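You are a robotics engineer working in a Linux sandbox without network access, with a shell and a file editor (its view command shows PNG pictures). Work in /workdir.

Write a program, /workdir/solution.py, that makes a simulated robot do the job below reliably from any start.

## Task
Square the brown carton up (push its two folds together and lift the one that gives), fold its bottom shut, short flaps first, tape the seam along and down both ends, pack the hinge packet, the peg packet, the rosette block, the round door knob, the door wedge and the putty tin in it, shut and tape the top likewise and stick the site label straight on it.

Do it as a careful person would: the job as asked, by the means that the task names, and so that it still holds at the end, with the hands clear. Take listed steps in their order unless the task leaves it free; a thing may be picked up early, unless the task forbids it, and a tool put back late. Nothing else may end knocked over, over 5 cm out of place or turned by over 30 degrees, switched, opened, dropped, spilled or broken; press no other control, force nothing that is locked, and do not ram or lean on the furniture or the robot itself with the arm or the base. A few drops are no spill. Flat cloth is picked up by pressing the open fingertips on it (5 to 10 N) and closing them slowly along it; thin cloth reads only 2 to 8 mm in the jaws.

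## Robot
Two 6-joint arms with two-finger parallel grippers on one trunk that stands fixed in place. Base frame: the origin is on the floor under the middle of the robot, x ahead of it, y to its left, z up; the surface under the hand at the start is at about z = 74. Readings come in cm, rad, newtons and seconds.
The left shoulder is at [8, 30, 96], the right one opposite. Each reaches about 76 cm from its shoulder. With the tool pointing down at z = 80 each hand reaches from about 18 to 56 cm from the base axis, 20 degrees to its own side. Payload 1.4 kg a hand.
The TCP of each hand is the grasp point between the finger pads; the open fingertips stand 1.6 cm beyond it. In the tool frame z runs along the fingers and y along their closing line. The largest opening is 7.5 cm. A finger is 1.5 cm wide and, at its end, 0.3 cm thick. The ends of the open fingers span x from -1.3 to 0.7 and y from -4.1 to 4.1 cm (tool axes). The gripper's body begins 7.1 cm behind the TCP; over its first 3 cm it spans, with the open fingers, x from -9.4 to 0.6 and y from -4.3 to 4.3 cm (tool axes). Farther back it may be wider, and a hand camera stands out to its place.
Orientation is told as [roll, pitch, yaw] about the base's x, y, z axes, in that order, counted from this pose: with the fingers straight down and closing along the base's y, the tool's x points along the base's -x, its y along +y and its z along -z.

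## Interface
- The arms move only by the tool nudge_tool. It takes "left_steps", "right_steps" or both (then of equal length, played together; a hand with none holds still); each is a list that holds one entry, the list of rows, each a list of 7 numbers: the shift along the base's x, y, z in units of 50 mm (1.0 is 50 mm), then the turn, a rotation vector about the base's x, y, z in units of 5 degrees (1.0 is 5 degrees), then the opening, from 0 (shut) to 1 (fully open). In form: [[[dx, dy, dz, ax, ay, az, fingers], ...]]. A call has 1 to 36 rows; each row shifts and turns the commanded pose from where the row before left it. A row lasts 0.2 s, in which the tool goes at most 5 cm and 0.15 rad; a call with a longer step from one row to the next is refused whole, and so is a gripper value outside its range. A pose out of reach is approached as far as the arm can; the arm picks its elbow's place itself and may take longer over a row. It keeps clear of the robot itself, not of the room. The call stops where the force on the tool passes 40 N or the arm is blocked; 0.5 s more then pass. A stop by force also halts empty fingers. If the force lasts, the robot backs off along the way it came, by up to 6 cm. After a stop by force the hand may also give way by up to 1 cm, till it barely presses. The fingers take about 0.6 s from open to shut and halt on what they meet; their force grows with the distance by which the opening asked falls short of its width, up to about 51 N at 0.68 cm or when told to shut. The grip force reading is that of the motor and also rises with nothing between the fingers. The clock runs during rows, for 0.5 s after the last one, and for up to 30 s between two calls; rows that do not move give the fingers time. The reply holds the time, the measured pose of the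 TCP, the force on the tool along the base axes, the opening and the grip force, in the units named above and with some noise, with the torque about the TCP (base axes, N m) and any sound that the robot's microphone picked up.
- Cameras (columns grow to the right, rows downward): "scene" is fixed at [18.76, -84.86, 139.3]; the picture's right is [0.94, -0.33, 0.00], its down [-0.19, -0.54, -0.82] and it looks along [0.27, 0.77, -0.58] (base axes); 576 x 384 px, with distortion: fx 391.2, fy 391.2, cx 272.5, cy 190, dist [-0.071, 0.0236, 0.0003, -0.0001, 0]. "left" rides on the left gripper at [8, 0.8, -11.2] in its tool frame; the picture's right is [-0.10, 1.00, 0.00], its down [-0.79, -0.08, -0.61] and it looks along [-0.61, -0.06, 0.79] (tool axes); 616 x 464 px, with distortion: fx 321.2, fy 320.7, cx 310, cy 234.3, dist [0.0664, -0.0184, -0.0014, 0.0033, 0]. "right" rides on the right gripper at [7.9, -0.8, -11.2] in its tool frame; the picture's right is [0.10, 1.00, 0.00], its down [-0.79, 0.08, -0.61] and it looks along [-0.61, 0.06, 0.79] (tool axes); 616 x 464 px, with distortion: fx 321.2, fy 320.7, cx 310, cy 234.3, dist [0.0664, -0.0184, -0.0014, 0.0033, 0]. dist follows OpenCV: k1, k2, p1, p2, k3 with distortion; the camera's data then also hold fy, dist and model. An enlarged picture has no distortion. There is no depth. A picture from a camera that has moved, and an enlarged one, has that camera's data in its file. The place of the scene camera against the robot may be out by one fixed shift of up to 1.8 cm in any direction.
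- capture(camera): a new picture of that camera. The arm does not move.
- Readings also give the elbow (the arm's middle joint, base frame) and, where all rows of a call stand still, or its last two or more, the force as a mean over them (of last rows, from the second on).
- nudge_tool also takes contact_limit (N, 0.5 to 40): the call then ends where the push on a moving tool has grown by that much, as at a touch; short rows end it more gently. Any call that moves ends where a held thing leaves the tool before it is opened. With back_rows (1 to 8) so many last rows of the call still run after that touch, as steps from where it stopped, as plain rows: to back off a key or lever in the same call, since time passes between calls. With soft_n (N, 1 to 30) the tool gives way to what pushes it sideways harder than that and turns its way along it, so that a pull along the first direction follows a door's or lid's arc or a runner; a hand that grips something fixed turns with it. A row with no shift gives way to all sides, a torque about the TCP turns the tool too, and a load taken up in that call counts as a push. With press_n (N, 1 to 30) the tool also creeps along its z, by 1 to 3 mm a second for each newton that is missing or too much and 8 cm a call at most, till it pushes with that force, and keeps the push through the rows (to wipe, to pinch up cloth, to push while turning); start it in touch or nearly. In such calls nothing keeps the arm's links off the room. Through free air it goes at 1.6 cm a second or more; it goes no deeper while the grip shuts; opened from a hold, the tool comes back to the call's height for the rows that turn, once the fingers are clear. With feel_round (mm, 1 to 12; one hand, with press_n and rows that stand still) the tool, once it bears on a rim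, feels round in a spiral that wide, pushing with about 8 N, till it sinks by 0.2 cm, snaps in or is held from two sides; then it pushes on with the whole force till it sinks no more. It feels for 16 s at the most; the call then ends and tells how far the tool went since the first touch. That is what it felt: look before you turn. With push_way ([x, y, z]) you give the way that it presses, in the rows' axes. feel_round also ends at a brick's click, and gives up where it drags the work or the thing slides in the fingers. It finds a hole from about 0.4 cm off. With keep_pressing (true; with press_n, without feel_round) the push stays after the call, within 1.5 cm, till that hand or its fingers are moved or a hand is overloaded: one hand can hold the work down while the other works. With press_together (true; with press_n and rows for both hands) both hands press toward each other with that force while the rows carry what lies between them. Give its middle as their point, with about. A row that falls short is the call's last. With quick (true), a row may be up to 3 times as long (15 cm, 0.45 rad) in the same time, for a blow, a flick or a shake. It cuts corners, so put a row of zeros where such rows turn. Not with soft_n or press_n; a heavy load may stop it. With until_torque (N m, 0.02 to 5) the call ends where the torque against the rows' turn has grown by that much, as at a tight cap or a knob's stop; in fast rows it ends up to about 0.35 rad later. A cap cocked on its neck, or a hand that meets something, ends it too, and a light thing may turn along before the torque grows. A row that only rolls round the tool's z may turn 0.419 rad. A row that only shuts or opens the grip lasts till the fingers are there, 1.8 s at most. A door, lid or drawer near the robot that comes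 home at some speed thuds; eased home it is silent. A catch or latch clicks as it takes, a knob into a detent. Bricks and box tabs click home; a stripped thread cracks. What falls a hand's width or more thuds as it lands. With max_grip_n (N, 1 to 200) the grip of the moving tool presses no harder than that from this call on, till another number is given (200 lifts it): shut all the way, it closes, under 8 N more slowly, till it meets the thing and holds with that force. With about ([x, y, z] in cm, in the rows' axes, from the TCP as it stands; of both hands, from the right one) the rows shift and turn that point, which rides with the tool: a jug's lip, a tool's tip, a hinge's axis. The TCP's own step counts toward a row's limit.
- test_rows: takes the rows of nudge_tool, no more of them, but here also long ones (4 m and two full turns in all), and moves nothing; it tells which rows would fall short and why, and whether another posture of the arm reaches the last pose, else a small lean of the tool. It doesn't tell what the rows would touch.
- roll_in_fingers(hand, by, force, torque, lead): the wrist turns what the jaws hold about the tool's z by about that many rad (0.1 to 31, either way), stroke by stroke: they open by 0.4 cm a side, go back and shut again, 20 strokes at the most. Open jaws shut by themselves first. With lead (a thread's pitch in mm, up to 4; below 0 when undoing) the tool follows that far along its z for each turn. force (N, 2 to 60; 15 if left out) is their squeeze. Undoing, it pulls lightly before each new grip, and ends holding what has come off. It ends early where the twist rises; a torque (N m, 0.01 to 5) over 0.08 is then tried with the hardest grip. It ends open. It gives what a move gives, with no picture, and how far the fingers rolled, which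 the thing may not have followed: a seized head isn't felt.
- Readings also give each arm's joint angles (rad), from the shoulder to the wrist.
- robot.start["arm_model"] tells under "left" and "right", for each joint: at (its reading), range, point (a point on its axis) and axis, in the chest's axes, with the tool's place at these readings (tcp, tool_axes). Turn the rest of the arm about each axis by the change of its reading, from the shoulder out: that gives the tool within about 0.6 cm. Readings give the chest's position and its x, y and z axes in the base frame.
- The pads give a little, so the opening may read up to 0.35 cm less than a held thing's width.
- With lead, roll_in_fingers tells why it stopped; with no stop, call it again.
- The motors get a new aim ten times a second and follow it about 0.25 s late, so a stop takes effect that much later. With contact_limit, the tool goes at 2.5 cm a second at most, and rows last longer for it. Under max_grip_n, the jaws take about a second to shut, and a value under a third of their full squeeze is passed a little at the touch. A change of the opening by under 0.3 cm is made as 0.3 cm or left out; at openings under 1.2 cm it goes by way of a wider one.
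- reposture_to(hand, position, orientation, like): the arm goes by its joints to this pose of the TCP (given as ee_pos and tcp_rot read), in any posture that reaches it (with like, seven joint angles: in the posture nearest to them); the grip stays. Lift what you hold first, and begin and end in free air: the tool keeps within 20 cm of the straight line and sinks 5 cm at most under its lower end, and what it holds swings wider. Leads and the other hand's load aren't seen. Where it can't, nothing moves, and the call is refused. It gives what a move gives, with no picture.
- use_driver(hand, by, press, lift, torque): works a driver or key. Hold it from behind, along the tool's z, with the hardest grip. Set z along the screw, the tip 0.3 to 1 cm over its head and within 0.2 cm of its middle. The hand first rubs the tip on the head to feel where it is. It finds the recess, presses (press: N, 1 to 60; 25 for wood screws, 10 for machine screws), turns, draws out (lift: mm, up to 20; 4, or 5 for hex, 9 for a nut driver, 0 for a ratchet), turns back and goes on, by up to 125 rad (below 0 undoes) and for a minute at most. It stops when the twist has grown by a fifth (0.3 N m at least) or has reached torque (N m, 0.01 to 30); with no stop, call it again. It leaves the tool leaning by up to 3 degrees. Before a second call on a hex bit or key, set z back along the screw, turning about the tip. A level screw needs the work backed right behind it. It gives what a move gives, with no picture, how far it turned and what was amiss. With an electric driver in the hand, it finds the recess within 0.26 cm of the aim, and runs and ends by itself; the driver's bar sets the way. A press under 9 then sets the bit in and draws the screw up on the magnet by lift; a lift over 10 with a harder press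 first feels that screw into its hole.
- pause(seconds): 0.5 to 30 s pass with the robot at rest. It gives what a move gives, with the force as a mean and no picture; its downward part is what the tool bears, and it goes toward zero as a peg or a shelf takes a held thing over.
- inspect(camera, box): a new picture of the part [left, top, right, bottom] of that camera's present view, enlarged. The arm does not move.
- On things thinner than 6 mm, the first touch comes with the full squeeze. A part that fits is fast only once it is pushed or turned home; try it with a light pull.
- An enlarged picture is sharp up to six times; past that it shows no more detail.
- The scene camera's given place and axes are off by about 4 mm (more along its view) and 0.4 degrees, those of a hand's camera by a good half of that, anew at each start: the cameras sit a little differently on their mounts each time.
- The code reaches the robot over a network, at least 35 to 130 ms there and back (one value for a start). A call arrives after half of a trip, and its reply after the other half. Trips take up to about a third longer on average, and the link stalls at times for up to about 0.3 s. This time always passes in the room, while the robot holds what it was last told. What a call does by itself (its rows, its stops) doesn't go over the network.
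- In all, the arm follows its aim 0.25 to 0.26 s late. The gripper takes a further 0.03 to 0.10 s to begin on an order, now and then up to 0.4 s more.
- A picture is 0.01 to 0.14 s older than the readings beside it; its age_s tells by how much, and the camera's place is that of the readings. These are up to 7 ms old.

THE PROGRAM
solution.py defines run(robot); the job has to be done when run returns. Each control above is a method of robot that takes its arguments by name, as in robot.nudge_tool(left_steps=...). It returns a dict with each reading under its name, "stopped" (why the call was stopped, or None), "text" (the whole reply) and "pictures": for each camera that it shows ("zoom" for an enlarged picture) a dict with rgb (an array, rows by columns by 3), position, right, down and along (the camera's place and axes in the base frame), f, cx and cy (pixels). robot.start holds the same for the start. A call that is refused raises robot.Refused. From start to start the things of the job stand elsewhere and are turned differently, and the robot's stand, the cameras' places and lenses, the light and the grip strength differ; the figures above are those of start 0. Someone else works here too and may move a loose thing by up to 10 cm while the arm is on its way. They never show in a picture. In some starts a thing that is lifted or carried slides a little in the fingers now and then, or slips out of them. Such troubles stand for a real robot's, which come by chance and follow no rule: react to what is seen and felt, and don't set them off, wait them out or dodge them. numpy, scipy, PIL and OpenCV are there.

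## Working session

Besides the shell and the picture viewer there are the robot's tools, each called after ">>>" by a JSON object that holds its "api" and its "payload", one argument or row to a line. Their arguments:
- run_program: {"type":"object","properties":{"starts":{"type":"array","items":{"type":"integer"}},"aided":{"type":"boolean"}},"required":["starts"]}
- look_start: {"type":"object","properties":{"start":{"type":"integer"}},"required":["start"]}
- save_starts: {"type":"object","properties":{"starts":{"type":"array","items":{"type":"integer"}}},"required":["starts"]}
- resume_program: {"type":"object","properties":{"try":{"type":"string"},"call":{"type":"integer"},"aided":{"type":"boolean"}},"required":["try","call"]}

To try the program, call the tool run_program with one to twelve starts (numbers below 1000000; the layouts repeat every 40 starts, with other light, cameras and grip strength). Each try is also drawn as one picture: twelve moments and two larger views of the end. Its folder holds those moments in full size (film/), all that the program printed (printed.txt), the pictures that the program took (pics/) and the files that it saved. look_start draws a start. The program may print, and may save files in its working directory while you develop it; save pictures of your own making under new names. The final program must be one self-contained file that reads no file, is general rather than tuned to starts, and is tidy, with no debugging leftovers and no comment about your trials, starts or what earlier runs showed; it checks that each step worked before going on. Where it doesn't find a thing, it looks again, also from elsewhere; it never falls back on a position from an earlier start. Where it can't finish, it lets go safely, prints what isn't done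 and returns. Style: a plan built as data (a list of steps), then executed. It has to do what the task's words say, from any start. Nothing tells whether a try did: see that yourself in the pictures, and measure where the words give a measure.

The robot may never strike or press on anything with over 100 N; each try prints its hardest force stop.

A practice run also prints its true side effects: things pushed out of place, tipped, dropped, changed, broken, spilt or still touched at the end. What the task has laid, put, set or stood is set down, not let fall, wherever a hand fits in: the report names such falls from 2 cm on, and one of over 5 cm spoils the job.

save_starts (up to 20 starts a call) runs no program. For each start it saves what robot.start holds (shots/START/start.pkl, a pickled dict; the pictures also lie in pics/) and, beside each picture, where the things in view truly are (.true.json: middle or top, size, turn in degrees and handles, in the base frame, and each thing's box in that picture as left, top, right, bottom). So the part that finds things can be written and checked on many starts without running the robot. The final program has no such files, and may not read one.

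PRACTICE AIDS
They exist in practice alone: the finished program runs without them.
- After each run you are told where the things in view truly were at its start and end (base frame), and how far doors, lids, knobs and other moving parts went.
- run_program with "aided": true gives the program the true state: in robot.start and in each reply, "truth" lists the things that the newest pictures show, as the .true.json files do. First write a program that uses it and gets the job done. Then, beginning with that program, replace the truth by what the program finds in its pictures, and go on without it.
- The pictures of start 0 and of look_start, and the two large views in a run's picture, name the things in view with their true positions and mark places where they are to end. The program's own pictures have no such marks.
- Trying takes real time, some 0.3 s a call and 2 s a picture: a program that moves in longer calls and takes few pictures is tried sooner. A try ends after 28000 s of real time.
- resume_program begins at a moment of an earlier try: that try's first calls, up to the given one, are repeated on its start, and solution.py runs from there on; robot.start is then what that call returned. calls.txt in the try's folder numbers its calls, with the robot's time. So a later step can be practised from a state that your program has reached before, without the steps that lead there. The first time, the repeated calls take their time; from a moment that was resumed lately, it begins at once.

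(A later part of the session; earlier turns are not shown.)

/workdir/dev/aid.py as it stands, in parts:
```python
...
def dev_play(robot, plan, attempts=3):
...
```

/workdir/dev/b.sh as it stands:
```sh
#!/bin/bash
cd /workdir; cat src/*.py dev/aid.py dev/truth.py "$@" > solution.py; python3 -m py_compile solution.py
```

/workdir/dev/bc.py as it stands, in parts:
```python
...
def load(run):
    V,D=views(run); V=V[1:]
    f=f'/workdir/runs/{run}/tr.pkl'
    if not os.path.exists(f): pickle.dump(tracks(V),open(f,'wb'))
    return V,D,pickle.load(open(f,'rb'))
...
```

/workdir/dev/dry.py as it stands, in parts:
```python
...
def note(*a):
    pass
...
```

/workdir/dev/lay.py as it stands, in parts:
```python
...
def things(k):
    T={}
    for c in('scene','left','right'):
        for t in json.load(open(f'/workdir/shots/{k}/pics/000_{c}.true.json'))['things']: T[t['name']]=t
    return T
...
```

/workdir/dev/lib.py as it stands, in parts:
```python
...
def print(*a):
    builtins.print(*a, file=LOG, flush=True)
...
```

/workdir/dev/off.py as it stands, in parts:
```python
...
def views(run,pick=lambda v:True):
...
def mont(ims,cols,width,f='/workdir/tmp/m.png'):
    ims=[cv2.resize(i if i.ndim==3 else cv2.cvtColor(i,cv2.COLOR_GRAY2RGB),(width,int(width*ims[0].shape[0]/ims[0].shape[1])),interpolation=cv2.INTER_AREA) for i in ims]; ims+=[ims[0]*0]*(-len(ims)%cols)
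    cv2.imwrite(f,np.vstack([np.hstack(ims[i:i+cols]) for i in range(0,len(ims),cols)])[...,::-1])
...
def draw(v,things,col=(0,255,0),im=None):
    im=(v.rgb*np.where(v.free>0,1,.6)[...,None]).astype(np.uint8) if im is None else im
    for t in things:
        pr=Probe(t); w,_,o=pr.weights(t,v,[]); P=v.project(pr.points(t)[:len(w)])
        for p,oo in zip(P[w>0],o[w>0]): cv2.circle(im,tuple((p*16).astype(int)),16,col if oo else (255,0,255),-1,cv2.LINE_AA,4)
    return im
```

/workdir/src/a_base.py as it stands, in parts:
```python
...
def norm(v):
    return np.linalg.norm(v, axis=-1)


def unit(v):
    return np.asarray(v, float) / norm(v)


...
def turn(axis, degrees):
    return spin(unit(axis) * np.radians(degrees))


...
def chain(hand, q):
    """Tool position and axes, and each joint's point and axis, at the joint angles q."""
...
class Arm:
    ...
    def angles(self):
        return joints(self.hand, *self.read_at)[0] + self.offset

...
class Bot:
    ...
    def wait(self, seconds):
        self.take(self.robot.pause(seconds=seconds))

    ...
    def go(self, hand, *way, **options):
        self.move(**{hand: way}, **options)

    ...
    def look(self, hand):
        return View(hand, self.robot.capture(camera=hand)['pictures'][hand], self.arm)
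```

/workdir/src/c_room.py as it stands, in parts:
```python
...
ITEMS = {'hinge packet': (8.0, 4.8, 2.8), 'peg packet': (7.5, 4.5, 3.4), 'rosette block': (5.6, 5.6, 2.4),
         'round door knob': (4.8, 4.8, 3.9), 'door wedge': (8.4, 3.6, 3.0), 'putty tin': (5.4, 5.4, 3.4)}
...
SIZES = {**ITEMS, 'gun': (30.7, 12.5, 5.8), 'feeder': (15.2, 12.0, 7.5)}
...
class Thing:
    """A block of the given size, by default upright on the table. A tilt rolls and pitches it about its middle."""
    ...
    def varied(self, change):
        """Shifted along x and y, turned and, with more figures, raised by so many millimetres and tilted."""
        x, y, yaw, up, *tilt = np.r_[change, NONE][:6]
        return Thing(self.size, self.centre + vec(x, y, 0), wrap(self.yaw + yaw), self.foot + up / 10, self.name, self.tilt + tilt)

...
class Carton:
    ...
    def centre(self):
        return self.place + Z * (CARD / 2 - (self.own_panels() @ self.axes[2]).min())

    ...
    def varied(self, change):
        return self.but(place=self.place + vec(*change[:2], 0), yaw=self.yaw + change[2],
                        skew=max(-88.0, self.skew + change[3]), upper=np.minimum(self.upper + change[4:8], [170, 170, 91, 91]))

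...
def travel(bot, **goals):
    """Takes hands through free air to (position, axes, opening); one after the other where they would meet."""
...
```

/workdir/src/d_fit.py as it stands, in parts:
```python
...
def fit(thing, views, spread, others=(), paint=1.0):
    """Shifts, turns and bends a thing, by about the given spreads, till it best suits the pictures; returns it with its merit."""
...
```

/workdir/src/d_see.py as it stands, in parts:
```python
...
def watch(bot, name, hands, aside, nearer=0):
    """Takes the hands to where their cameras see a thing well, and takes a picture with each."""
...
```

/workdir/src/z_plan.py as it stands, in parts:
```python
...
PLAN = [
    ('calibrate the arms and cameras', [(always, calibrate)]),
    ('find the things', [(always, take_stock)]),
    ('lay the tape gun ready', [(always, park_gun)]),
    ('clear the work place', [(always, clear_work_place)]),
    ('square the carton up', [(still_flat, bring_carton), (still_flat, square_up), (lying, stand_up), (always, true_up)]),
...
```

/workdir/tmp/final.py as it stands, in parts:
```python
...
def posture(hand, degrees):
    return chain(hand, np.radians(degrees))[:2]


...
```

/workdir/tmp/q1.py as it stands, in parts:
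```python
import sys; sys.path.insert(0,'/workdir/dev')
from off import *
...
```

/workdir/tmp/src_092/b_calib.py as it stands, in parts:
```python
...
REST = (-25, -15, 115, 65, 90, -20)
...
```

View /workdir/tmp/m.png

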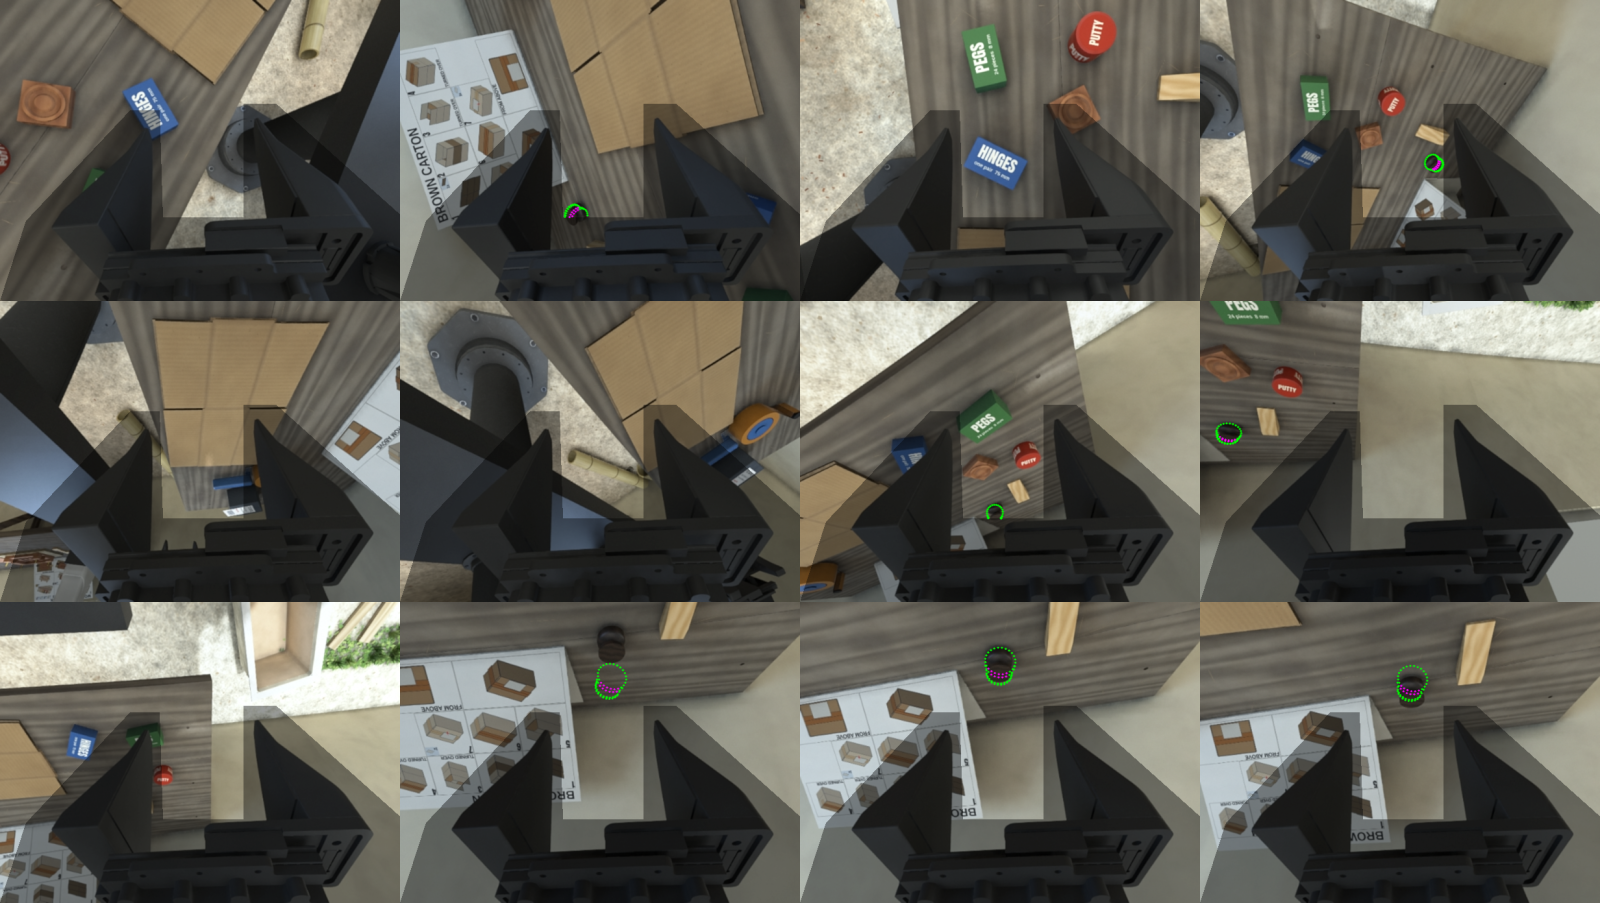

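```bash
cd /workdir; sed -n 1,110p src/b_calib.py; sed -n 30,60p runs/125_start222/log.txt | cut -c1-250; tail -20 runs/125_start222/lag.txt | cut -c1-220
```

```text
# ---------------------------------------------------------------- pictures

FINGER_OUTLINE = np.array([(0, 464), (40, 340), (200, 170), (245, 170), (250, 335), (375, 335), (375, 160),
                           (425, 160), (616, 330), (616, 464)])


class View:
    """A picture from a hand, with the place and axes of its camera."""

    def __init__(self, camera, picture, arms):
        self.camera, self.rgb, self.table = camera, np.ascontiguousarray(picture['rgb']), arms[camera].table
        self.lens = np.array([[picture['f'], 0, picture['cx']], [0, picture.get('fy', picture['f']), picture['cy']],
                              [0, 0, 1.0]])
        self.distortion = np.array(picture.get('dist', np.zeros(5)), float)
        axes = np.column_stack([picture[k] for k in ('right', 'down', 'along')])
        self.given = (np.array(picture['position'], float), Rotation.from_matrix(axes).as_matrix())
        self.eye, self.axes = self.given
        self.read = joints(camera, *arms[camera].read_at)[0]
        self.arms = {h: (arm.angles(), arm.opening) for h, arm in arms.items()}
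        self.free = np.full(self.rgb.shape[:2], 255, np.uint8)
        self.maps = {}
        cv2.fillPoly(self.free, [FINGER_OUTLINE], 0)
        self.correct(arms[camera].offset, arms[camera].mount)
        self.hide_arms()

    def hide_arms(self):
        for hand, (q, opening) in self.arms.items():
            spheres = body(hand, q, opening)
            if hand == self.camera:
                spheres = spheres[np.r_[:2 * len(FINGER) * (opening < 7), -18:0]]
            for ball in spheres:
                ray = ball[:3] - self.eye
                aside = frame(ray, self.axes[:, 0] + 0.01)[:, :2] @ [cos(line(0, 330, 12)), sin(line(0, 330, 12))]
                rim = self.project(ball[:3] + (ball[3] + 0.5) * aside.T)
                rim = rim[np.isfinite(rim[:, 0])]
                if len(rim) > 2:
                    cv2.fillConvexPoly(self.free, cv2.convexHull(np.int32(rim)), 0)

    def blurred(self, kind, width, pixels):
        """At the pixels: the picture's edges, or its likeness to a paint, blurred over a width."""
        if kind not in self.maps:
            self.maps[kind] = [edge_field(self) if kind == 'edges' else
                               likeness(cv2.GaussianBlur(tones(self.rgb), (0, 0), 1) - self.table, kind) * (self.free > 0)]
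            self.maps[kind] += [cv2.pyrDown(self.maps[kind][0])]
            self.maps[kind] += [cv2.pyrDown(self.maps[kind][1])]
        coarse = int(np.clip(np.log2(width / 1.5), 0, 2))
        image = cv2.GaussianBlur(self.maps[kind][coarse], (0, 0), width / 2 ** coarse)
        return cv2.remap(image, np.ascontiguousarray(pixels / 2 ** coarse), None, cv2.INTER_LINEAR)

    def correct(self, offset, mount):
        """Sets the camera right; returns how it shifts and turns with each joint's offset and with its mount."""
        p0, R0 = chain(self.camera, self.read)[:2]
        p, R, points, ways = chain(self.camera, self.read + offset)
        eye, axes = p + R @ R0.T @ (self.given[0] - p0), R @ R0.T @ self.given[1]
        self.eye, self.axes = eye + axes @ mount[:3], spin(axes @ mount[3:]) @ axes
        return np.hstack([np.vstack([np.cross(ways, eye - points).T, ways.T]), np.kron(np.eye(2), axes)])

    def project(self, points):
        d = (np.asarray(points, float) - self.eye) @ self.axes
        depth = np.where(d[..., 2] > 0.5, d[..., 2], np.nan)
        x, y = d[..., 0] / depth, d[..., 1] / depth
        k1, k2, p1, p2, _ = self.distortion
        r = np.where(x * x + y * y < 2.0, x * x + y * y, np.nan)
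        gain = 1 + r * (k1 + r * k2)
        x, y = x * gain + 2 * p1 * x * y + p2 * (r + 2 * x * x), y * gain + p1 * (r + 2 * y * y) + 2 * p2 * x * y
        return np.stack([self.lens[0, 0] * x + self.lens[0, 2], self.lens[1, 1] * y + self.lens[1, 2]], -1)

    def sample(self, image, points):
        """The image's values at a two-dimensional array of points; 0 outside the picture."""
        pixels = np.nan_to_num(self.project(points), nan=-9).astype(np.float32)
        return cv2.remap(image, pixels[..., 0], pixels[..., 1], cv2.INTER_LINEAR)


def sheet(xs, ys, z):
    """A level grid of points; rows run along x."""
    return np.stack(np.broadcast_arrays(xs[:, None], ys[None, :], float(z)), -1)


# ---------------------------------------------------------------- calibration

OFFSET_SPREAD = np.radians([1.5, 1.0, 1.0, 3.0, 2.0, 2.0])


def features(view, cell=0.1):
    """Distinct spots of a picture, described as they look from straight above."""
    grid = sheet(np.arange(20, 90, cell), np.arange(-65, 70, cell), TABLE + 1.5)
    image = view.sample(cv2.cvtColor(view.rgb, cv2.COLOR_RGB2GRAY), grid)
    valid = cv2.erode((view.sample(view.free, grid) > 250).astype(np.uint8), np.ones((9, 9), np.uint8))
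    left, top, width, height = cv2.boundingRect(valid)
    part = np.s_[top:top + height, left:left + width]
    spots, looks = cv2.SIFT_create(1500, contrastThreshold=0.015).detectAndCompute(image[part], valid[part])
    if len(spots) < 2:
        return None
    places = grid[top, left] + np.array([s.pt for s in spots]) @ np.array([Y, X]) * cell
    rays = (places - view.eye) @ view.axes
    return dict(places=places, looks=looks, rays=rays[:, :2] / rays[:, 2:], angles=np.array([s.angle for s in spots]))


def matches(a, b):
    """Index pairs of the spots that two pictures share."""
    cost = (a['looks'] ** 2).sum(1)[:, None] + (b['looks'] ** 2).sum(1) - 2 * a['looks'] @ b['looks'].T
    cost[np.abs(wrap(a['angles'][:, None] - b['angles'])) > 25] = 1e6
    cost[cdist(a['places'], b['places']) > 9] = 1e6
    two = np.argpartition(cost, 1, axis=1)[:, :2]
    i, j = np.arange(len(two)), two[:, 0]
    good = (cost[i, j] < 0.6 * cost[i, two[:, 1]]) & (cost[i, j] < 260 ** 2) & (cost.argmin(0)[j] == i)
    pairs = np.column_stack([i, j])[good]
    if len(pairs) >= 8:
   seen xy=[46.2 -9.2] yaw=-10 skew=-88 up=[0 0 0 0] m=0.13[  0.7    0.99 267.95] | err [-0.1  0.1] 0 sk 0 fl [0 0 0 0] lo [0 0 0 0]
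== -1 recover t=392.9 call=221 cpu=57 mb=558
FAR round door knob [78.97 19.28 75.95] 73.78
   seen round door knob [77.8 19.6] 0 m=0.07[ 0.48  0.62 21.19] | err [0.1 0.4] 0
FAILED in 2 far t=402 call=224 Trouble('the left hand cannot reach [79. 19. 82.]')  | require:38 < solve:358 < solve:2588 < move:338 < go:384 < drag:2205 < bring_nearer:2224 < far:2750
[fail] t=402 l p=[74.4 20.3 83.3] dp=[-0.2  0.4 -0.3] dR=[0. 1. 0.] P=[ 5.2 -1.  -1.5] op=7.47 q=[ 8 68 51  2 90  0] lag=[ 0  1  0 -3  0  1]
[fail] t=402 r p=[ 32.2 -29.   98.1] dp=[-0.1  0.2 -0.3] dR=[0. 0. 0.] P=[-0.7 -1.1  2.5] op=7.5 q=[ -8 -12 116  60  62 -59] lag=[ 0  1  0 -1 -1 -1]
   seen xy=[46.2 -9.2] yaw=-10 skew=-88 up=[0 0 0 0] m=0.13[  0.67   0.99 272.81] | err [-0.1  0.1] 0 sk 0 fl [0 0 0 0] lo [0 0 0 0]
== -1 recover t=415.7 call=231 cpu=2 mb=558
FAR round door knob [77.79 19.57 75.95] 72.57
   seen round door knob [82.6 18.5] 0 m=0.06[ 0.4   0.63 24.57] | err [ 4.9 -0.7] 0
   seen round door knob [75.6 19.7] 0 m=0.08[ 0.49  0.74 24.93] | err [-2.1  0.5] 0
   seen round door knob [86.9 19.2] 0 m=0.07[ 0.38  0.7  25.36] | err [ 9.2 -0. ] 0
   seen round door knob [76.1 17.3] 0 m=-0.18[ 0.07  0.7  22.79] | err [-1.6 -1.9] 0
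   seen round door knob [73.2 20.1] 0 m=-0.08[ 0.16  0.61 46.56] | err [-4.5  0.9] 0
   seen round door knob [83.6 19.1] 0 m=-0.08[ 0.18  0.45 69.6 ] | err [ 5.9 -0.1] 0
   !! t=443 stopped in row 8 (left hand): the arm was blocked; the commanded pose is now the measured one || stopped in row 8 (left hand): the arm was blocked; the commanded pose is now the measured one
   !! t=444 stopped in row 1 (left hand): the arm was blocked; the commanded pose is now the measured one || stopped in row 1 (left hand): the arm was blocked; the commanded pose is now the measured one
   seen round door knob [77.3 19.6] 59 m=0.06[ 0.31  0.65 79.32] | err [-0.4  0.4] -0
   ways round door knob [0.019, 0.045] truth {'name': 'round door knob', 'centre': [75.9, 23.0, 75.9], 'size': [4.8, 4.8, 3.9], 'yaw': -154.0, 'tilt': 180, 'foot_top_z': [74.0, 77.9]}
   seen round door knob [76.4 19.7] 69 m=0.04 | err [-1.3  0.5] -0
FAILED in 2 far t=512 call=278 Trouble('the left hand cannot reach [78. 19. 81.]')  | require:38 < solve:358 < solve:2588 < move:338 < go:384 < drag:2205 < bring_nearer:2224 < far:2750
[fail] t=512 l p=[71.4 19.8 83.2] dp=[-0.2 -0.6 -0.3] dR=[-1.  1. -0.] P=[ 4.3  0.  -2. ] op=7.47 q=[ 9 59 68 -6 90  1] lag=[ 0  1  2 -3  1  0]
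[fail] t=512 r p=[ 32.1 -28.8  97.6] dp=[-0.1  0.3 -0.7] dR=[0. 1. 1.] P=[-1.5 -2.   5.5] op=7.5 q=[ -8 -12 117  60  62 -59] lag=[ 0  0  0 -1 -1  0]
GAVE UP far Trouble('the left hand cannot reach [78. 19. 81.]')
44 t=92.2 far left dp=3.6 dR=4.2 [-0.3  2.2  0.6  1.4 -0.5  0.5] [ 7. 78. 51.  8. 97.  6.] [-4.3, 0.1, 5.5] 
45 t=93.6 far left dp=3.7 dR=3.0 [-0.3  3.3 -0.1 -0.3 -0.5  0.5] [ 7. 80. 49.  7. 97.  6.] [-12.0, -0.4, 7.8] 
46 t=94.5 far left dp=3.8 dR=3.0 [-0.4  3.3  0.  -0.4 -0.7  0.4] [ 7. 80. 49.  7. 97.  6.] [-12.1, 0.9, 8.8] 
49 t=100.7 far left dp=42.7 dR=46.1 [ -9.4 -68.7 113.2 -36.2  28.8  24.9] [ -2.  -0. 163. -23. 127.  31.] [1.2, -0.1, -0.8] stopped in row 1 (left hand): the held thing left the tool; 
51 t=102.3 recover left dp=42.7 dR=46.1 [ -9.5 -68.7 113.2 -36.2  28.8  24.9] [ -2.  -0. 163. -23. 127.  31.] [0.1, -1.1, -0.1] 
247 t=442.9 far left dp=0.8 dR=1.7 [ 0.7  0.1 -0.7  2.3  0.8  1.1] [ 23.  29.  66.  75. 106.  35.] [-3.6, 1.9, -2.7] stopped in row 8 (left hand): the arm was blocked; the comma
248 t=444.2 far left dp=0.8 dR=1.6 [ 0.4 -0.1 -1.4  0.6  0.8  1.1] [ 23.  29.  66.  75. 106.  35.] [0.1, -0.6, -1.5] stopped in row 1 (left hand): the arm was blocked; the comma
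```

```bash
cd /workdir; cat > tmp/q2.py <<'E'
import sys; sys.path.insert(0,'/workdir/dev')
from off import *
V,D=views('125_start222', lambda v: getattr(v,'name',None)=='round door knob' and v.camera=='left' and v.t>160)
t=Thing(SIZES['round door knob'],(77.7,19.25),name='round door knob')
ims=[]
for v in V:
    q=np.degrees(v.arms['left'][0]).round()
    d=t.centre-v.eye
    if norm(d)<52 and q[1]>20:
        j=json.load(open(v.file.replace('.png','.json')))
        print(round(v.t,1),q,v.eye.round(1),round(norm(d)),'age',j.get('age_s'))
        ims.append(draw(v,[t]))
print(D['offset'])
mont(ims[:20],5,320)
E
timeout 100 python3 tmp/q2.py
```

```text
170.1 [11. 56. 33. 62. 94.  6.] [48.7 21.6 99.9] 38 age 0.024
171.2 [ 6. 56. 32. 60. 88. -4.] [ 50.1  27.  100.1] 37 age 0.023
172.2 [ 8. 55. 35. 59. 89. -1.] [49.4 24.5 99.6] 37 age 0.031
178.9 [ 13.  30.  56.  70. 105.  35.] [ 39.2  17.3 109.8] 51 age 0.031
196.6 [ 13.  35.  73.  69. 124. -64.] [ 45.7  33.8 110.4] 49 age 0.045
235.9 [11. 57. 30. 64. 94.  6.] [ 48.9  21.8 100.2] 38 age 0.036
237.0 [ 6. 59. 29. 62. 87. -4.] [50.4 27.1 99.2] 37 age 0.024
237.8 [ 8. 57. 33. 60. 89. -1.] [49.8 24.5 99.6] 37 age 0.045
269.6 [ 25.  35.  85.  69. 125. -64.] [ 43.9  26.3 106.2] 46 age 0.045
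307.1 [11. 57. 32. 63. 94.  6.] [ 48.7  21.8 100. ] 38 age 0.044
308.2 [ 6. 59. 30. 62. 88. -4.] [50.3 26.9 99.4] 37 age 0.042
309.0 [ 8. 55. 36. 59. 89. -1.] [49.3 24.4 99.5] 37 age 0.03
315.5 [ 13.  30.  55.  70. 106.  35.] [ 39.4  17.2 109.4] 51 age 0.025
333.5 [ 13.  35.  73.  69. 124. -64.] [ 45.9  33.9 110.3] 49 age 0.021
381.2 [11. 53. 38. 60. 94.  6.] [ 47.9  21.9 100.7] 39 age 0.019
382.3 [ 6. 52. 37. 59. 88. -4.] [ 49.3  27.  101. ] 39 age 0.015
383.2 [ 8. 51. 41. 58. 89. -1.] [ 48.5  24.5 100.6] 39 age 0.022
402.0 [ 8. 68. 51.  2. 90. -0.] [60.8 23.1 82.3] 18 age 0.035
424.3 [ 8. 64. 59. -1. 91. -0.] [59.3 23.4 81.8] 20 age 0.042
427.8 [ 8. 51. 25. 71. 90.  0.] [ 46.6  24.7 107.5] 45 age 0.039
432.5 [ 8. 58. 73. -9. 91.  1.] [56.3 23.2 80.9] 22 age 0.022
436.2 [ 7. 60. 18. 74. 91.  1.] [ 48.2  25.3 103.2] 41 age 0.027
437.5 [ 5. 59. 16. 75. 87. -5.] [ 48.3  28.5 104.5] 42 age 0.017
439.2 [10. 57. 21. 74. 93.  5.] [ 47.1  22.2 103.9] 42 age 0.022
462.3 [ 25.  36.  82.  72. 123. -64.] [ 44.4  26.2 106.7] 46 age 0.02
467.7 [ 20.  22.  72.  78.  74. -71.] [ 43.   27.5 108.6] 48 age 0.019
501.6 [11. 53. 37. 60. 93.  6.] [ 48.2  21.7 100.7] 39 age 0.017
502.7 [ 6. 54. 35. 59. 87. -4.] [ 49.8  27.  101.1] 38 age 0.045
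503.6 [ 8. 52. 40. 58. 89. -1.] [ 48.7  24.5 100.2] 38 age 0.043
{'left': array([ 0.04,  0.  , -0.  , -0.1 ,  0.  ,  0.02]), 'right': array([-0.06,  0.01, -0.  ,  0.03, -0.01, -0.07])}
```

View /workdir/tmp/m.png

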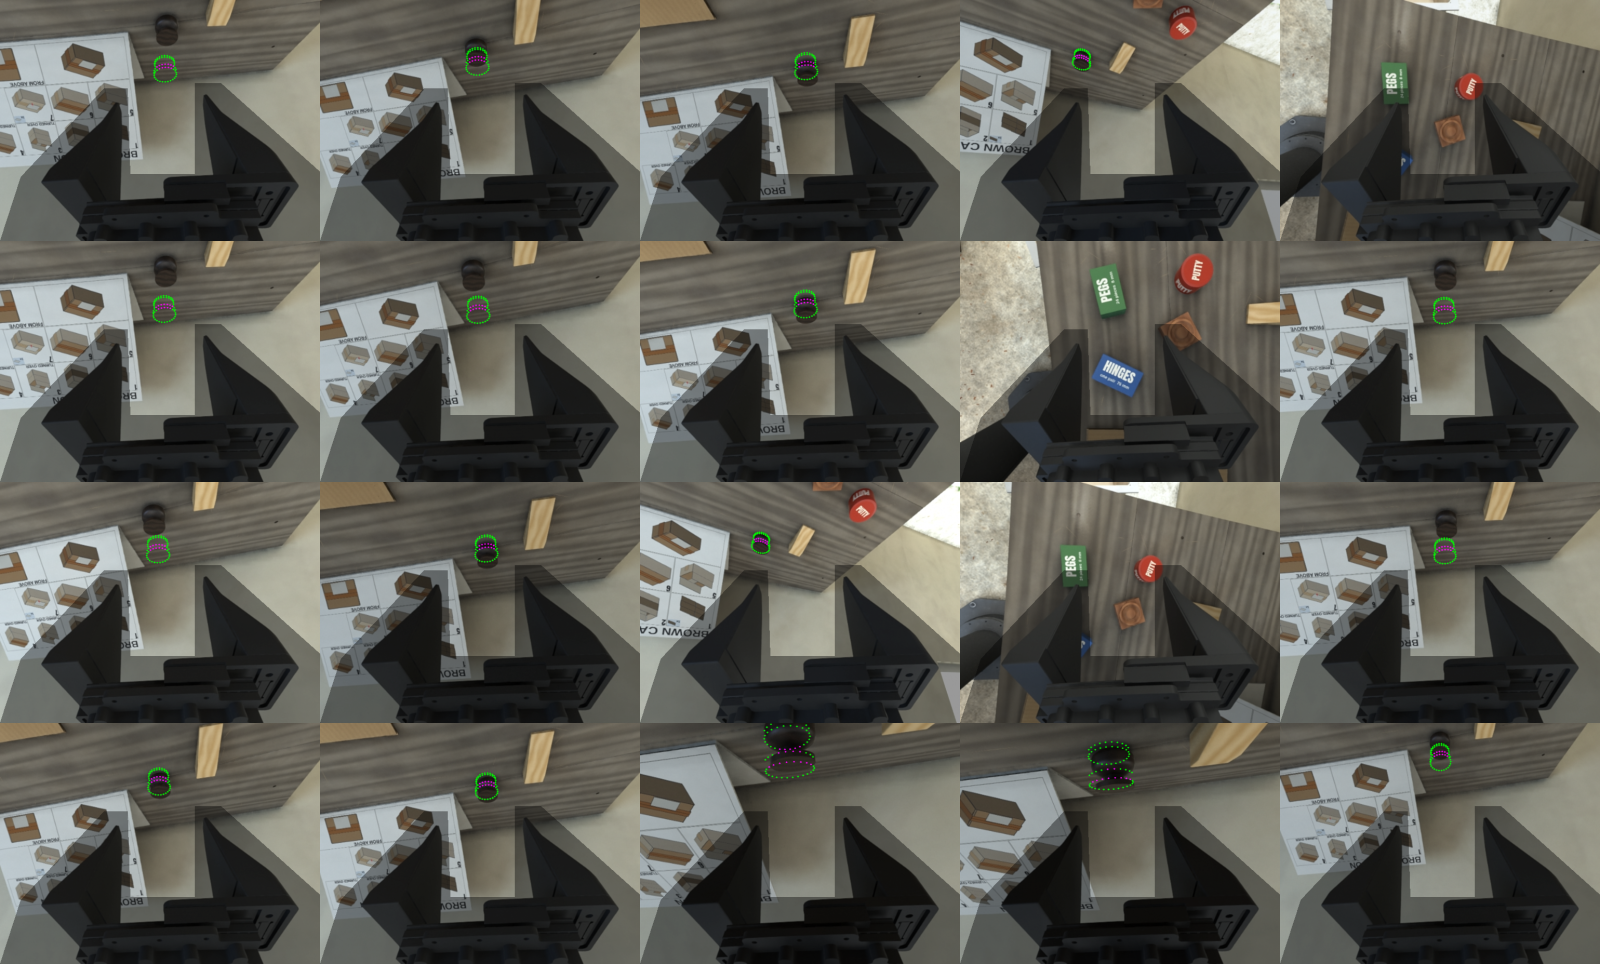

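```bash
cd /workdir; cat > tmp/q3.py <<'E'
import sys; sys.path.insert(0,'/workdir/dev')
from off import *
V,D=views('125_start222', lambda v: getattr(v,'name',None)=='round door knob' and v.camera=='left' and v.t>160)
t=Thing(SIZES['round door knob'],(77.7,19.25),name='round door knob')
for v in V:
    q=np.degrees(v.arms['left'][0]).round()
    d=t.centre-v.eye
    if norm(d)<52 and q[1]>20:
        p,R=chain('left',v.read)[:2]
        print(round(v.t,1),os.path.basename(v.file),q,((v.given[0]-p)@R).round(2),(R.T@v.given[1][:,2]).round(3))
E
timeout 100 python3 tmp/q3.py | head -20; sed -n 88,100p runs/125_start222/calls.txt | cut -c1-200; cat runs/125_start222/pics/$(ls runs/125_start222/pics | grep json | tail -3 | head -1)
```

```text
170.1 107_left.png [11. 56. 33. 62. 94.  6.] [  7.9    0.74 -11.25] [-0.61 -0.06  0.79]
171.2 109_left.png [ 6. 56. 32. 60. 88. -4.] [  7.96   0.91 -11.26] [-0.61 -0.07  0.79]
172.2 111_left.png [ 8. 55. 35. 59. 89. -1.] [  8.04   0.52 -11.26] [-0.6  -0.06  0.79]
178.9 113_left.png [ 13.  30.  56.  70. 105.  35.] [  7.88   0.77 -11.35] [-0.61 -0.06  0.79]
196.6 127_left.png [ 13.  35.  73.  69. 124. -64.] [  8.01   0.85 -11.3 ] [-0.61 -0.06  0.79]
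235.9 151_left.png [11. 57. 30. 64. 94.  6.] [  7.96   0.59 -11.18] [-0.61 -0.06  0.79]
237.0 153_left.png [ 6. 59. 29. 62. 87. -4.] [  7.91   0.88 -11.24] [-0.61 -0.07  0.79]
237.8 155_left.png [ 8. 57. 33. 60. 89. -1.] [  7.91   0.53 -11.36] [-0.61 -0.06  0.79]
269.6 175_left.png [ 25.  35.  85.  69. 125. -64.] [  7.98   0.8  -11.3 ] [-0.61 -0.06  0.79]
307.1 200_left.png [11. 57. 32. 63. 94.  6.] [  7.96   0.63 -11.17] [-0.61 -0.06  0.79]
308.2 202_left.png [ 6. 59. 30. 62. 88. -4.] [  7.9    0.91 -11.27] [-0.61 -0.07  0.79]
309.0 204_left.png [ 8. 55. 36. 59. 89. -1.] [  7.88   0.44 -11.36] [-0.61 -0.05  0.79]
315.5 206_left.png [ 13.  30.  55.  70. 106.  35.] [  7.94   0.77 -11.27] [-0.61 -0.06  0.79]
333.5 219_left.png [ 13.  35.  73.  69. 124. -64.] [  7.99   0.84 -11.32] [-0.61 -0.06  0.79]
381.2 243_left.png [11. 53. 38. 60. 94.  6.] [  7.9    0.63 -11.33] [-0.61 -0.06  0.79]
382.3 245_left.png [ 6. 52. 37. 59. 88. -4.] [  8.05   0.92 -11.22] [-0.6  -0.07  0.79]
383.2 247_left.png [ 8. 51. 41. 58. 89. -1.] [  7.96   0.48 -11.27] [-0.61 -0.06  0.79]
402.0 253_left.png [ 8. 68. 51.  2. 90. -0.] [  7.78   0.84 -11.12] [-0.62 -0.06  0.79]
424.3 264_left.png [ 8. 64. 59. -1. 91. -0.] [  8.09   0.87 -11.13] [-0.61 -0.06  0.79]
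427.8 266_left.png [ 8. 51. 25. 71. 90.  0.] [  7.96   0.72 -11.65] [-0.61 -0.06  0.79]
88 149.3 s capture
89 150.7 s nudge_tool
90 170.1 s nudge_tool
91 170.2 s capture
92 171.2 s nudge_tool
93 171.2 s capture
94 172.2 s nudge_tool
95 172.2 s capture
96 178.9 s nudge_tool
97 178.9 s capture
98 179.0 s capture
99 181.0 s nudge_tool
100 181.1 s capture
{"position": [48.45, 29.17, 101.49], "right": [0.261, 0.965, 0.0272], "down": [0.4074, -0.1357, 0.9032], "along": [0.8751, -0.2246, -0.4285], "f": 321.2, "cx": 310.0, "cy": 234.3, "fy": 320.7, "dist": [0.0664, -0.0184, -0.0014, 0.0033, 0], "model": "radial", "age_s": 0.045}
```

```bash
cd /workdir; cat > tmp/q4.py <<'E'
import sys; sys.path.insert(0,'/workdir/dev')
from off import *
ims=[cv2.imread(f'/workdir/runs/125_start222/pics/{n}_left.png')[:260,140:520,::-1] for n in (107,109,111,151,153,155)]
mont(ims,3,500)
E
timeout 100 python3 tmp/q4.py
```

```text
(no output)
```

View /workdir/tmp/m.png

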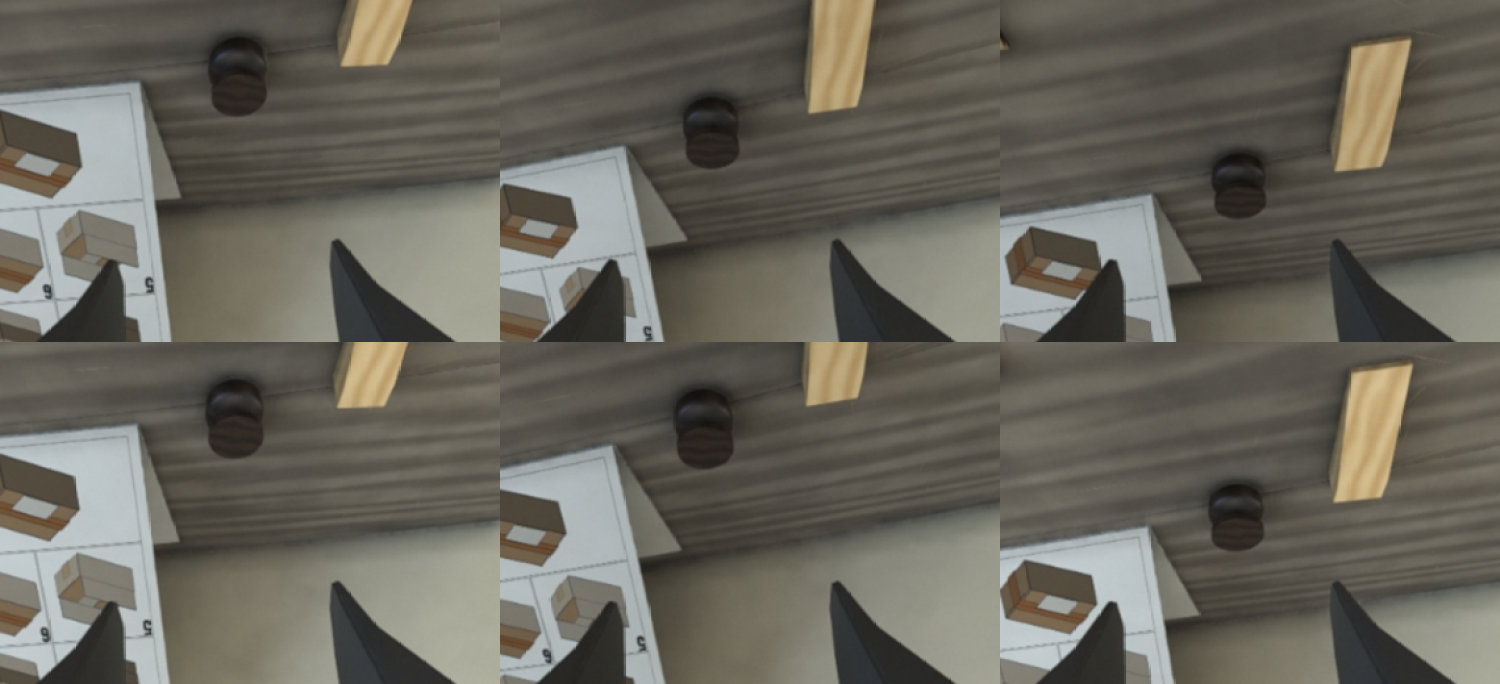

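```bash
cd /workdir; for n in 107 109 111 151 153 155; do cut -c1-170 runs/125_start222/pics/${n}_left.json; echo; done
```

```text
{"position": [47.64, 23.92, 100.38], "right": [0.1246, 0.9904, 0.0607], "down": [0.472, -0.113, 0.8743], "along": [0.8727, -0.0803, -0.4815], "f": 321.2, "cx": 310.0, "cy

{"position": [48.76, 29.2, 100.5], "right": [0.2602, 0.9647, 0.042], "down": [0.4283, -0.1543, 0.8904], "along": [0.8654, -0.2137, -0.4533], "f": 321.2, "cx": 310.0, "cy"

{"position": [48.14, 26.75, 100.1], "right": [0.228, 0.9727, 0.0432], "down": [0.4484, -0.1442, 0.8822], "along": [0.8643, -0.1818, -0.469], "f": 321.2, "cx": 310.0, "cy"

{"position": [47.77, 24.05, 100.66], "right": [0.1251, 0.9903, 0.0612], "down": [0.4754, -0.114, 0.8724], "along": [0.8708, -0.08, -0.485], "f": 321.2, "cx": 310.0, "cy":

{"position": [49.04, 29.23, 99.65], "right": [0.2625, 0.9643, 0.0344], "down": [0.4506, -0.1541, 0.8794], "along": [0.8532, -0.2152, -0.475], "f": 321.2, "cx": 310.0, "cy

{"position": [48.6, 26.69, 100.06], "right": [0.2266, 0.9729, 0.0455], "down": [0.4396, -0.1439, 0.8866], "along": [0.8691, -0.181, -0.4603], "f": 321.2, "cx": 310.0, "cy
```

```bash
cd /workdir; cp -r src src_old7; cat > dev/x14.py <<'E'
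def probe(bot, name, tag):
    v = bot.look('left'); t = bot.things[name]
    f, m = max((fit(t.varied([dx, 0, 0]), [v], [3, 2, 5]) for dx in (0, -4)), key=lambda r: r[1])
    a, b = unit(t.centre - v.eye), unit(f.centre - v.eye)
    note(f'{tag:14s} t={bot.robot.t:.1f} dpitch={np.degrees(np.arcsin(b[2]) - np.arcsin(a[2])):5.1f} m={m:.2f}', 'q', np.degrees(bot.left.angles()).round(), 'read', np.degrees(bot.robot.reply['left_joint angles']).round(1), 'F', bot.robot.reply['left_contact_force'], bot.robot.reply['left_moment'])
def far(bot):
    name = max(ITEMS, key=lambda n: bot.things[n].centre[0]); note(name, bot.things[name].centre, bot.left.offset)
    bot.things['ghost'] = Thing(SIZES['putty tin'], (78, 19.3), name='putty tin')
    for aside in (35, -35, 0):
        travel(bot, left=(*posture('left', REST), 1))
        watch(bot, 'ghost', ['left'], aside, 10); probe(bot, name, 'arrived')
        bot.wait(0.5); probe(bot, name, '0.5 s')
        bot.wait(2); probe(bot, name, '2 s')
        p, R = bot.left.aim
        for a in (3, -3, 0):
            bot.go('left', (p, turn(R[:, 1], a) @ R)); probe(bot, name, f'pitch {a}')
def run(robot): dev_play(robot, PLAN[:2] + [('far', [(always, far)])], 1)
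E
dev/b.sh dev/x14.py
```

```text
(no output)
```

>>> {"api": "run_program", "payload": {
  "starts": [222,223],
  "aided": true
}}

```text
start 222: the program ran to its end; ended at 130 s after 81 calls; force stops 0; side effects: none; picture: runs/126_start222/film.png
truly, at the start (base frame, cm): brown carton middle [47.1, 1.4, 74.2], turned -97.0 degrees; hinge packet middle [41.7, 24.5, 75.4], turned -31.0 degrees; brown carton inside top [42.7, 1.9, 82.8], turned -97.0 degrees; peg packet middle [41.4, 39.2, 75.7], turned 99.0 degrees; rosette block middle [53.9, 31.0, 75.2], turned -66.0 degrees; round door knob middle [72.1, 23.1, 75.9], turned -94.0 degrees; door wedge middle [71.3, 33.0, 75.5], turned 173.0 degrees; putty tin middle [56.5, 40.9, 75.7], turned 75.0 degrees; site label middle [52.5, -53.5, 81.5], turned -72.0 degrees; brown carton back bottom flap middle [35.7, -14.4, 75.2], turned to 0.0 degrees (shut 90.0, open 0.0); brown carton front bottom flap middle [37.8, 2.5, 74.2], turned to 0.0 degrees (shut 90.0, open 0.0); brown carton right bottom flap middle [35.7, -17.9, 74.5], turned to -0.0 degrees (shut 90.0, open 0.0); brown carton left bottom flap middle [38.6, 5.9, 74.9], turned to 0.0 degrees (shut 90.0, open 0.0); brown carton back wall middle [45.0, -15.5, 75.2], turned to 178.0 degrees (shut 90.0, open 0.0); brown carton right wall middle [44.6, -19.0, 74.5], turned to 2.0 degrees (shut 90.0, open 0.0); brown carton left wall middle [47.5, 4.9, 74.9], turned to 2.0 degrees (shut 90.0, open 0.0)
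truly, at the end (base frame, cm): hinge packet middle [41.7, 24.5, 75.4], turned -31.0 degrees; peg packet middle [41.4, 39.2, 75.7], turned 99.0 degrees; round door knob middle [72.1, 23.1, 75.9], turned -94.0 degrees; door wedge middle [71.3, 33.0, 75.5], turned 173.0 degrees; site label middle [52.5, -53.5, 81.5], turned -72.0 degrees; brown carton right bottom flap middle [35.7, -17.9, 74.5], turned to -0.0 degrees (shut 90.0, open 0.0); brown carton back bottom flap middle [35.7, -14.4, 75.2], turned to 0.0 degrees (shut 90.0, open 0.0); brown carton right wall middle [44.6, -19.0, 74.5], turned to 2.0 degrees (shut 90.0, open 0.0); label feeder middle [55.0, -52.7, 77.7], turned -72.0 degrees; brown carton back wall middle [45.0, -15.5, 75.2], turned to 178.0 degrees (shut 90.0, open 0.0); blue tape gun middle [58.0, -34.0, 76.9], turned 5.0 degrees; brown carton right top flap middle [53.5, -20.1, 74.5], turned to -0.0 degrees (shut 90.0, open 0.0); brown carton back top flap middle [54.3, -16.6, 75.2], turned to 0.0 degrees (shut 90.0, open 0.0); brown carton left bottom flap middle [38.6, 5.9, 74.9], turned to 0.0 degrees (shut 90.0, open 0.0)
truly, parts that move: brown carton back bottom flap turns from 90 (shut) to 0 (open) degrees: 0 at the start, 0 to 0 on the way, 0 at the end; brown carton front bottom flap turns from 90 (shut) to 0 (open) degrees: 0 at the start, 0 to 0 on the way, 0 at the end; brown carton right bottom flap turns from 90 (shut) to 0 (open) degrees: -0 at the start, -0 to -0 on the way, -0 at the end; brown carton left bottom flap turns from 90 (shut) to 0 (open) degrees: 0 at the start, 0 to 0 on the way, 0 at the end; brown carton back wall turns from 90 (shut) to 0 (open) degrees: 178 at the start, 178 to 178 on the way, 178 at the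 end; brown carton right wall turns from 90 (shut) to 0 (open) degrees: 2 at the start, 2 to 2 on the way, 2 at the end; brown carton left wall turns from 90 (shut) to 0 (open) degrees: 2 at the start, 2 to 2 on the way, 2 at the end; brown carton right top flap turns from 90 (shut) to 0 (open) degrees: -0 at the start, -0 to -0 on the way, -0 at the end

start 223: the program ran to its end; ended at 133 s after 81 calls; force stops 0; side effects: none; picture: runs/126_start223/film.png
truly, at the start (base frame, cm): brown carton middle [57.1, 21.6, 74.2], turned -110.0 degrees; hinge packet middle [65.7, 46.1, 75.4], turned -168.0 degrees; brown carton inside top [52.9, 23.1, 82.8], turned -110.0 degrees; peg packet middle [39.5, 50.9, 75.7], turned -14.0 degrees; rosette block middle [54.8, 48.5, 75.2], turned 81.0 degrees; round door knob middle [52.9, 58.5, 75.9], turned -48.0 degrees; door wedge middle [37.2, 24.5, 75.5], turned 31.0 degrees; putty tin middle [35.5, 59.9, 75.7], turned -159.0 degrees; site label middle [52.7, -34.6, 81.5], turned -69.0 degrees; brown carton right bottom flap middle [41.8, 5.3, 74.5], turned to -0.0 degrees (shut 90.0, open 0.0); brown carton back bottom flap middle [42.6, 8.7, 75.2], turned to 0.0 degrees (shut 90.0, open 0.0); brown carton right wall middle [50.3, 2.2, 74.5], turned to 2.0 degrees (shut 90.0, open 0.0); brown carton back wall middle [51.4, 5.6, 75.2], turned to 178.0 degrees (shut 90.0, open 0.0); blue tape gun middle [53.9, -16.4, 76.9], turned 4.0 degrees; brown carton front bottom flap middle [48.3, 24.7, 74.2], turned to 0.0 degrees (shut 90.0, open 0.0); brown carton back top flap middle [60.3, 2.4, 75.2], turned to 0.0 degrees (shut 90.0, open 0.0)
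truly, at the end (base frame, cm): brown carton middle [57.1, 21.6, 74.2], turned -110.0 degrees; hinge packet middle [65.7, 46.1, 75.4], turned -168.0 degrees; brown carton inside top [52.9, 23.1, 82.8], turned -110.0 degrees; peg packet middle [39.5, 50.9, 75.7], turned -14.0 degrees; rosette block middle [54.8, 48.5, 75.2], turned 81.0 degrees; round door knob middle [52.9, 58.5, 75.9], turned -48.0 degrees; door wedge middle [37.2, 24.5, 75.5], turned 31.0 degrees; putty tin middle [35.5, 59.9, 75.7], turned -159.0 degrees; site label middle [52.7, -34.6, 81.5], turned -69.0 degrees; label feeder middle [55.1, -33.7, 77.7], turned -69.0 degrees; brown carton left bottom flap middle [49.8, 27.9, 74.9], turned to 0.0 degrees (shut 90.0, open 0.0); brown carton front bottom flap middle [48.3, 24.7, 74.2], turned to 0.0 degrees (shut 90.0, open 0.0); blue tape gun middle [53.9, -16.4, 76.9], turned 4.0 degrees; brown carton back bottom flap middle [42.6, 8.7, 75.2], turned to 0.0 degrees (shut 90.0, open 0.0)
truly, parts that move: brown carton right bottom flap turns from 90 (shut) to 0 (open) degrees: -0 at the start, -0 to -0 on the way, -0 at the end; brown carton back bottom flap turns from 90 (shut) to 0 (open) degrees: 0 at the start, 0 to 0 on the way, 0 at the end; brown carton right wall turns from 90 (shut) to 0 (open) degrees: 2 at the start, 2 to 2 on the way, 2 at the end; brown carton back wall turns from 90 (shut) to 0 (open) degrees: 178 at the start, 178 to 178 on the way, 178 at the end; brown carton front bottom flap turns from 90 (shut) to 0 (open) degrees: 0 at the start, 0 to 0 on the way, 0 at the end; brown carton back top flap turns from 90 (shut) to 0 (open) degrees: 0 at the start, 0 to 0 on the way, 0 at the end; brown carton left bottom flap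 turns from 90 (shut) to 0 (open) degrees: 0 at the start, 0 to 0 on the way, 0 at the end; brown carton left wall turns from 90 (shut) to 0 (open) degrees: 2 at the start, 2 to 2 on the way, 2 at the end
```

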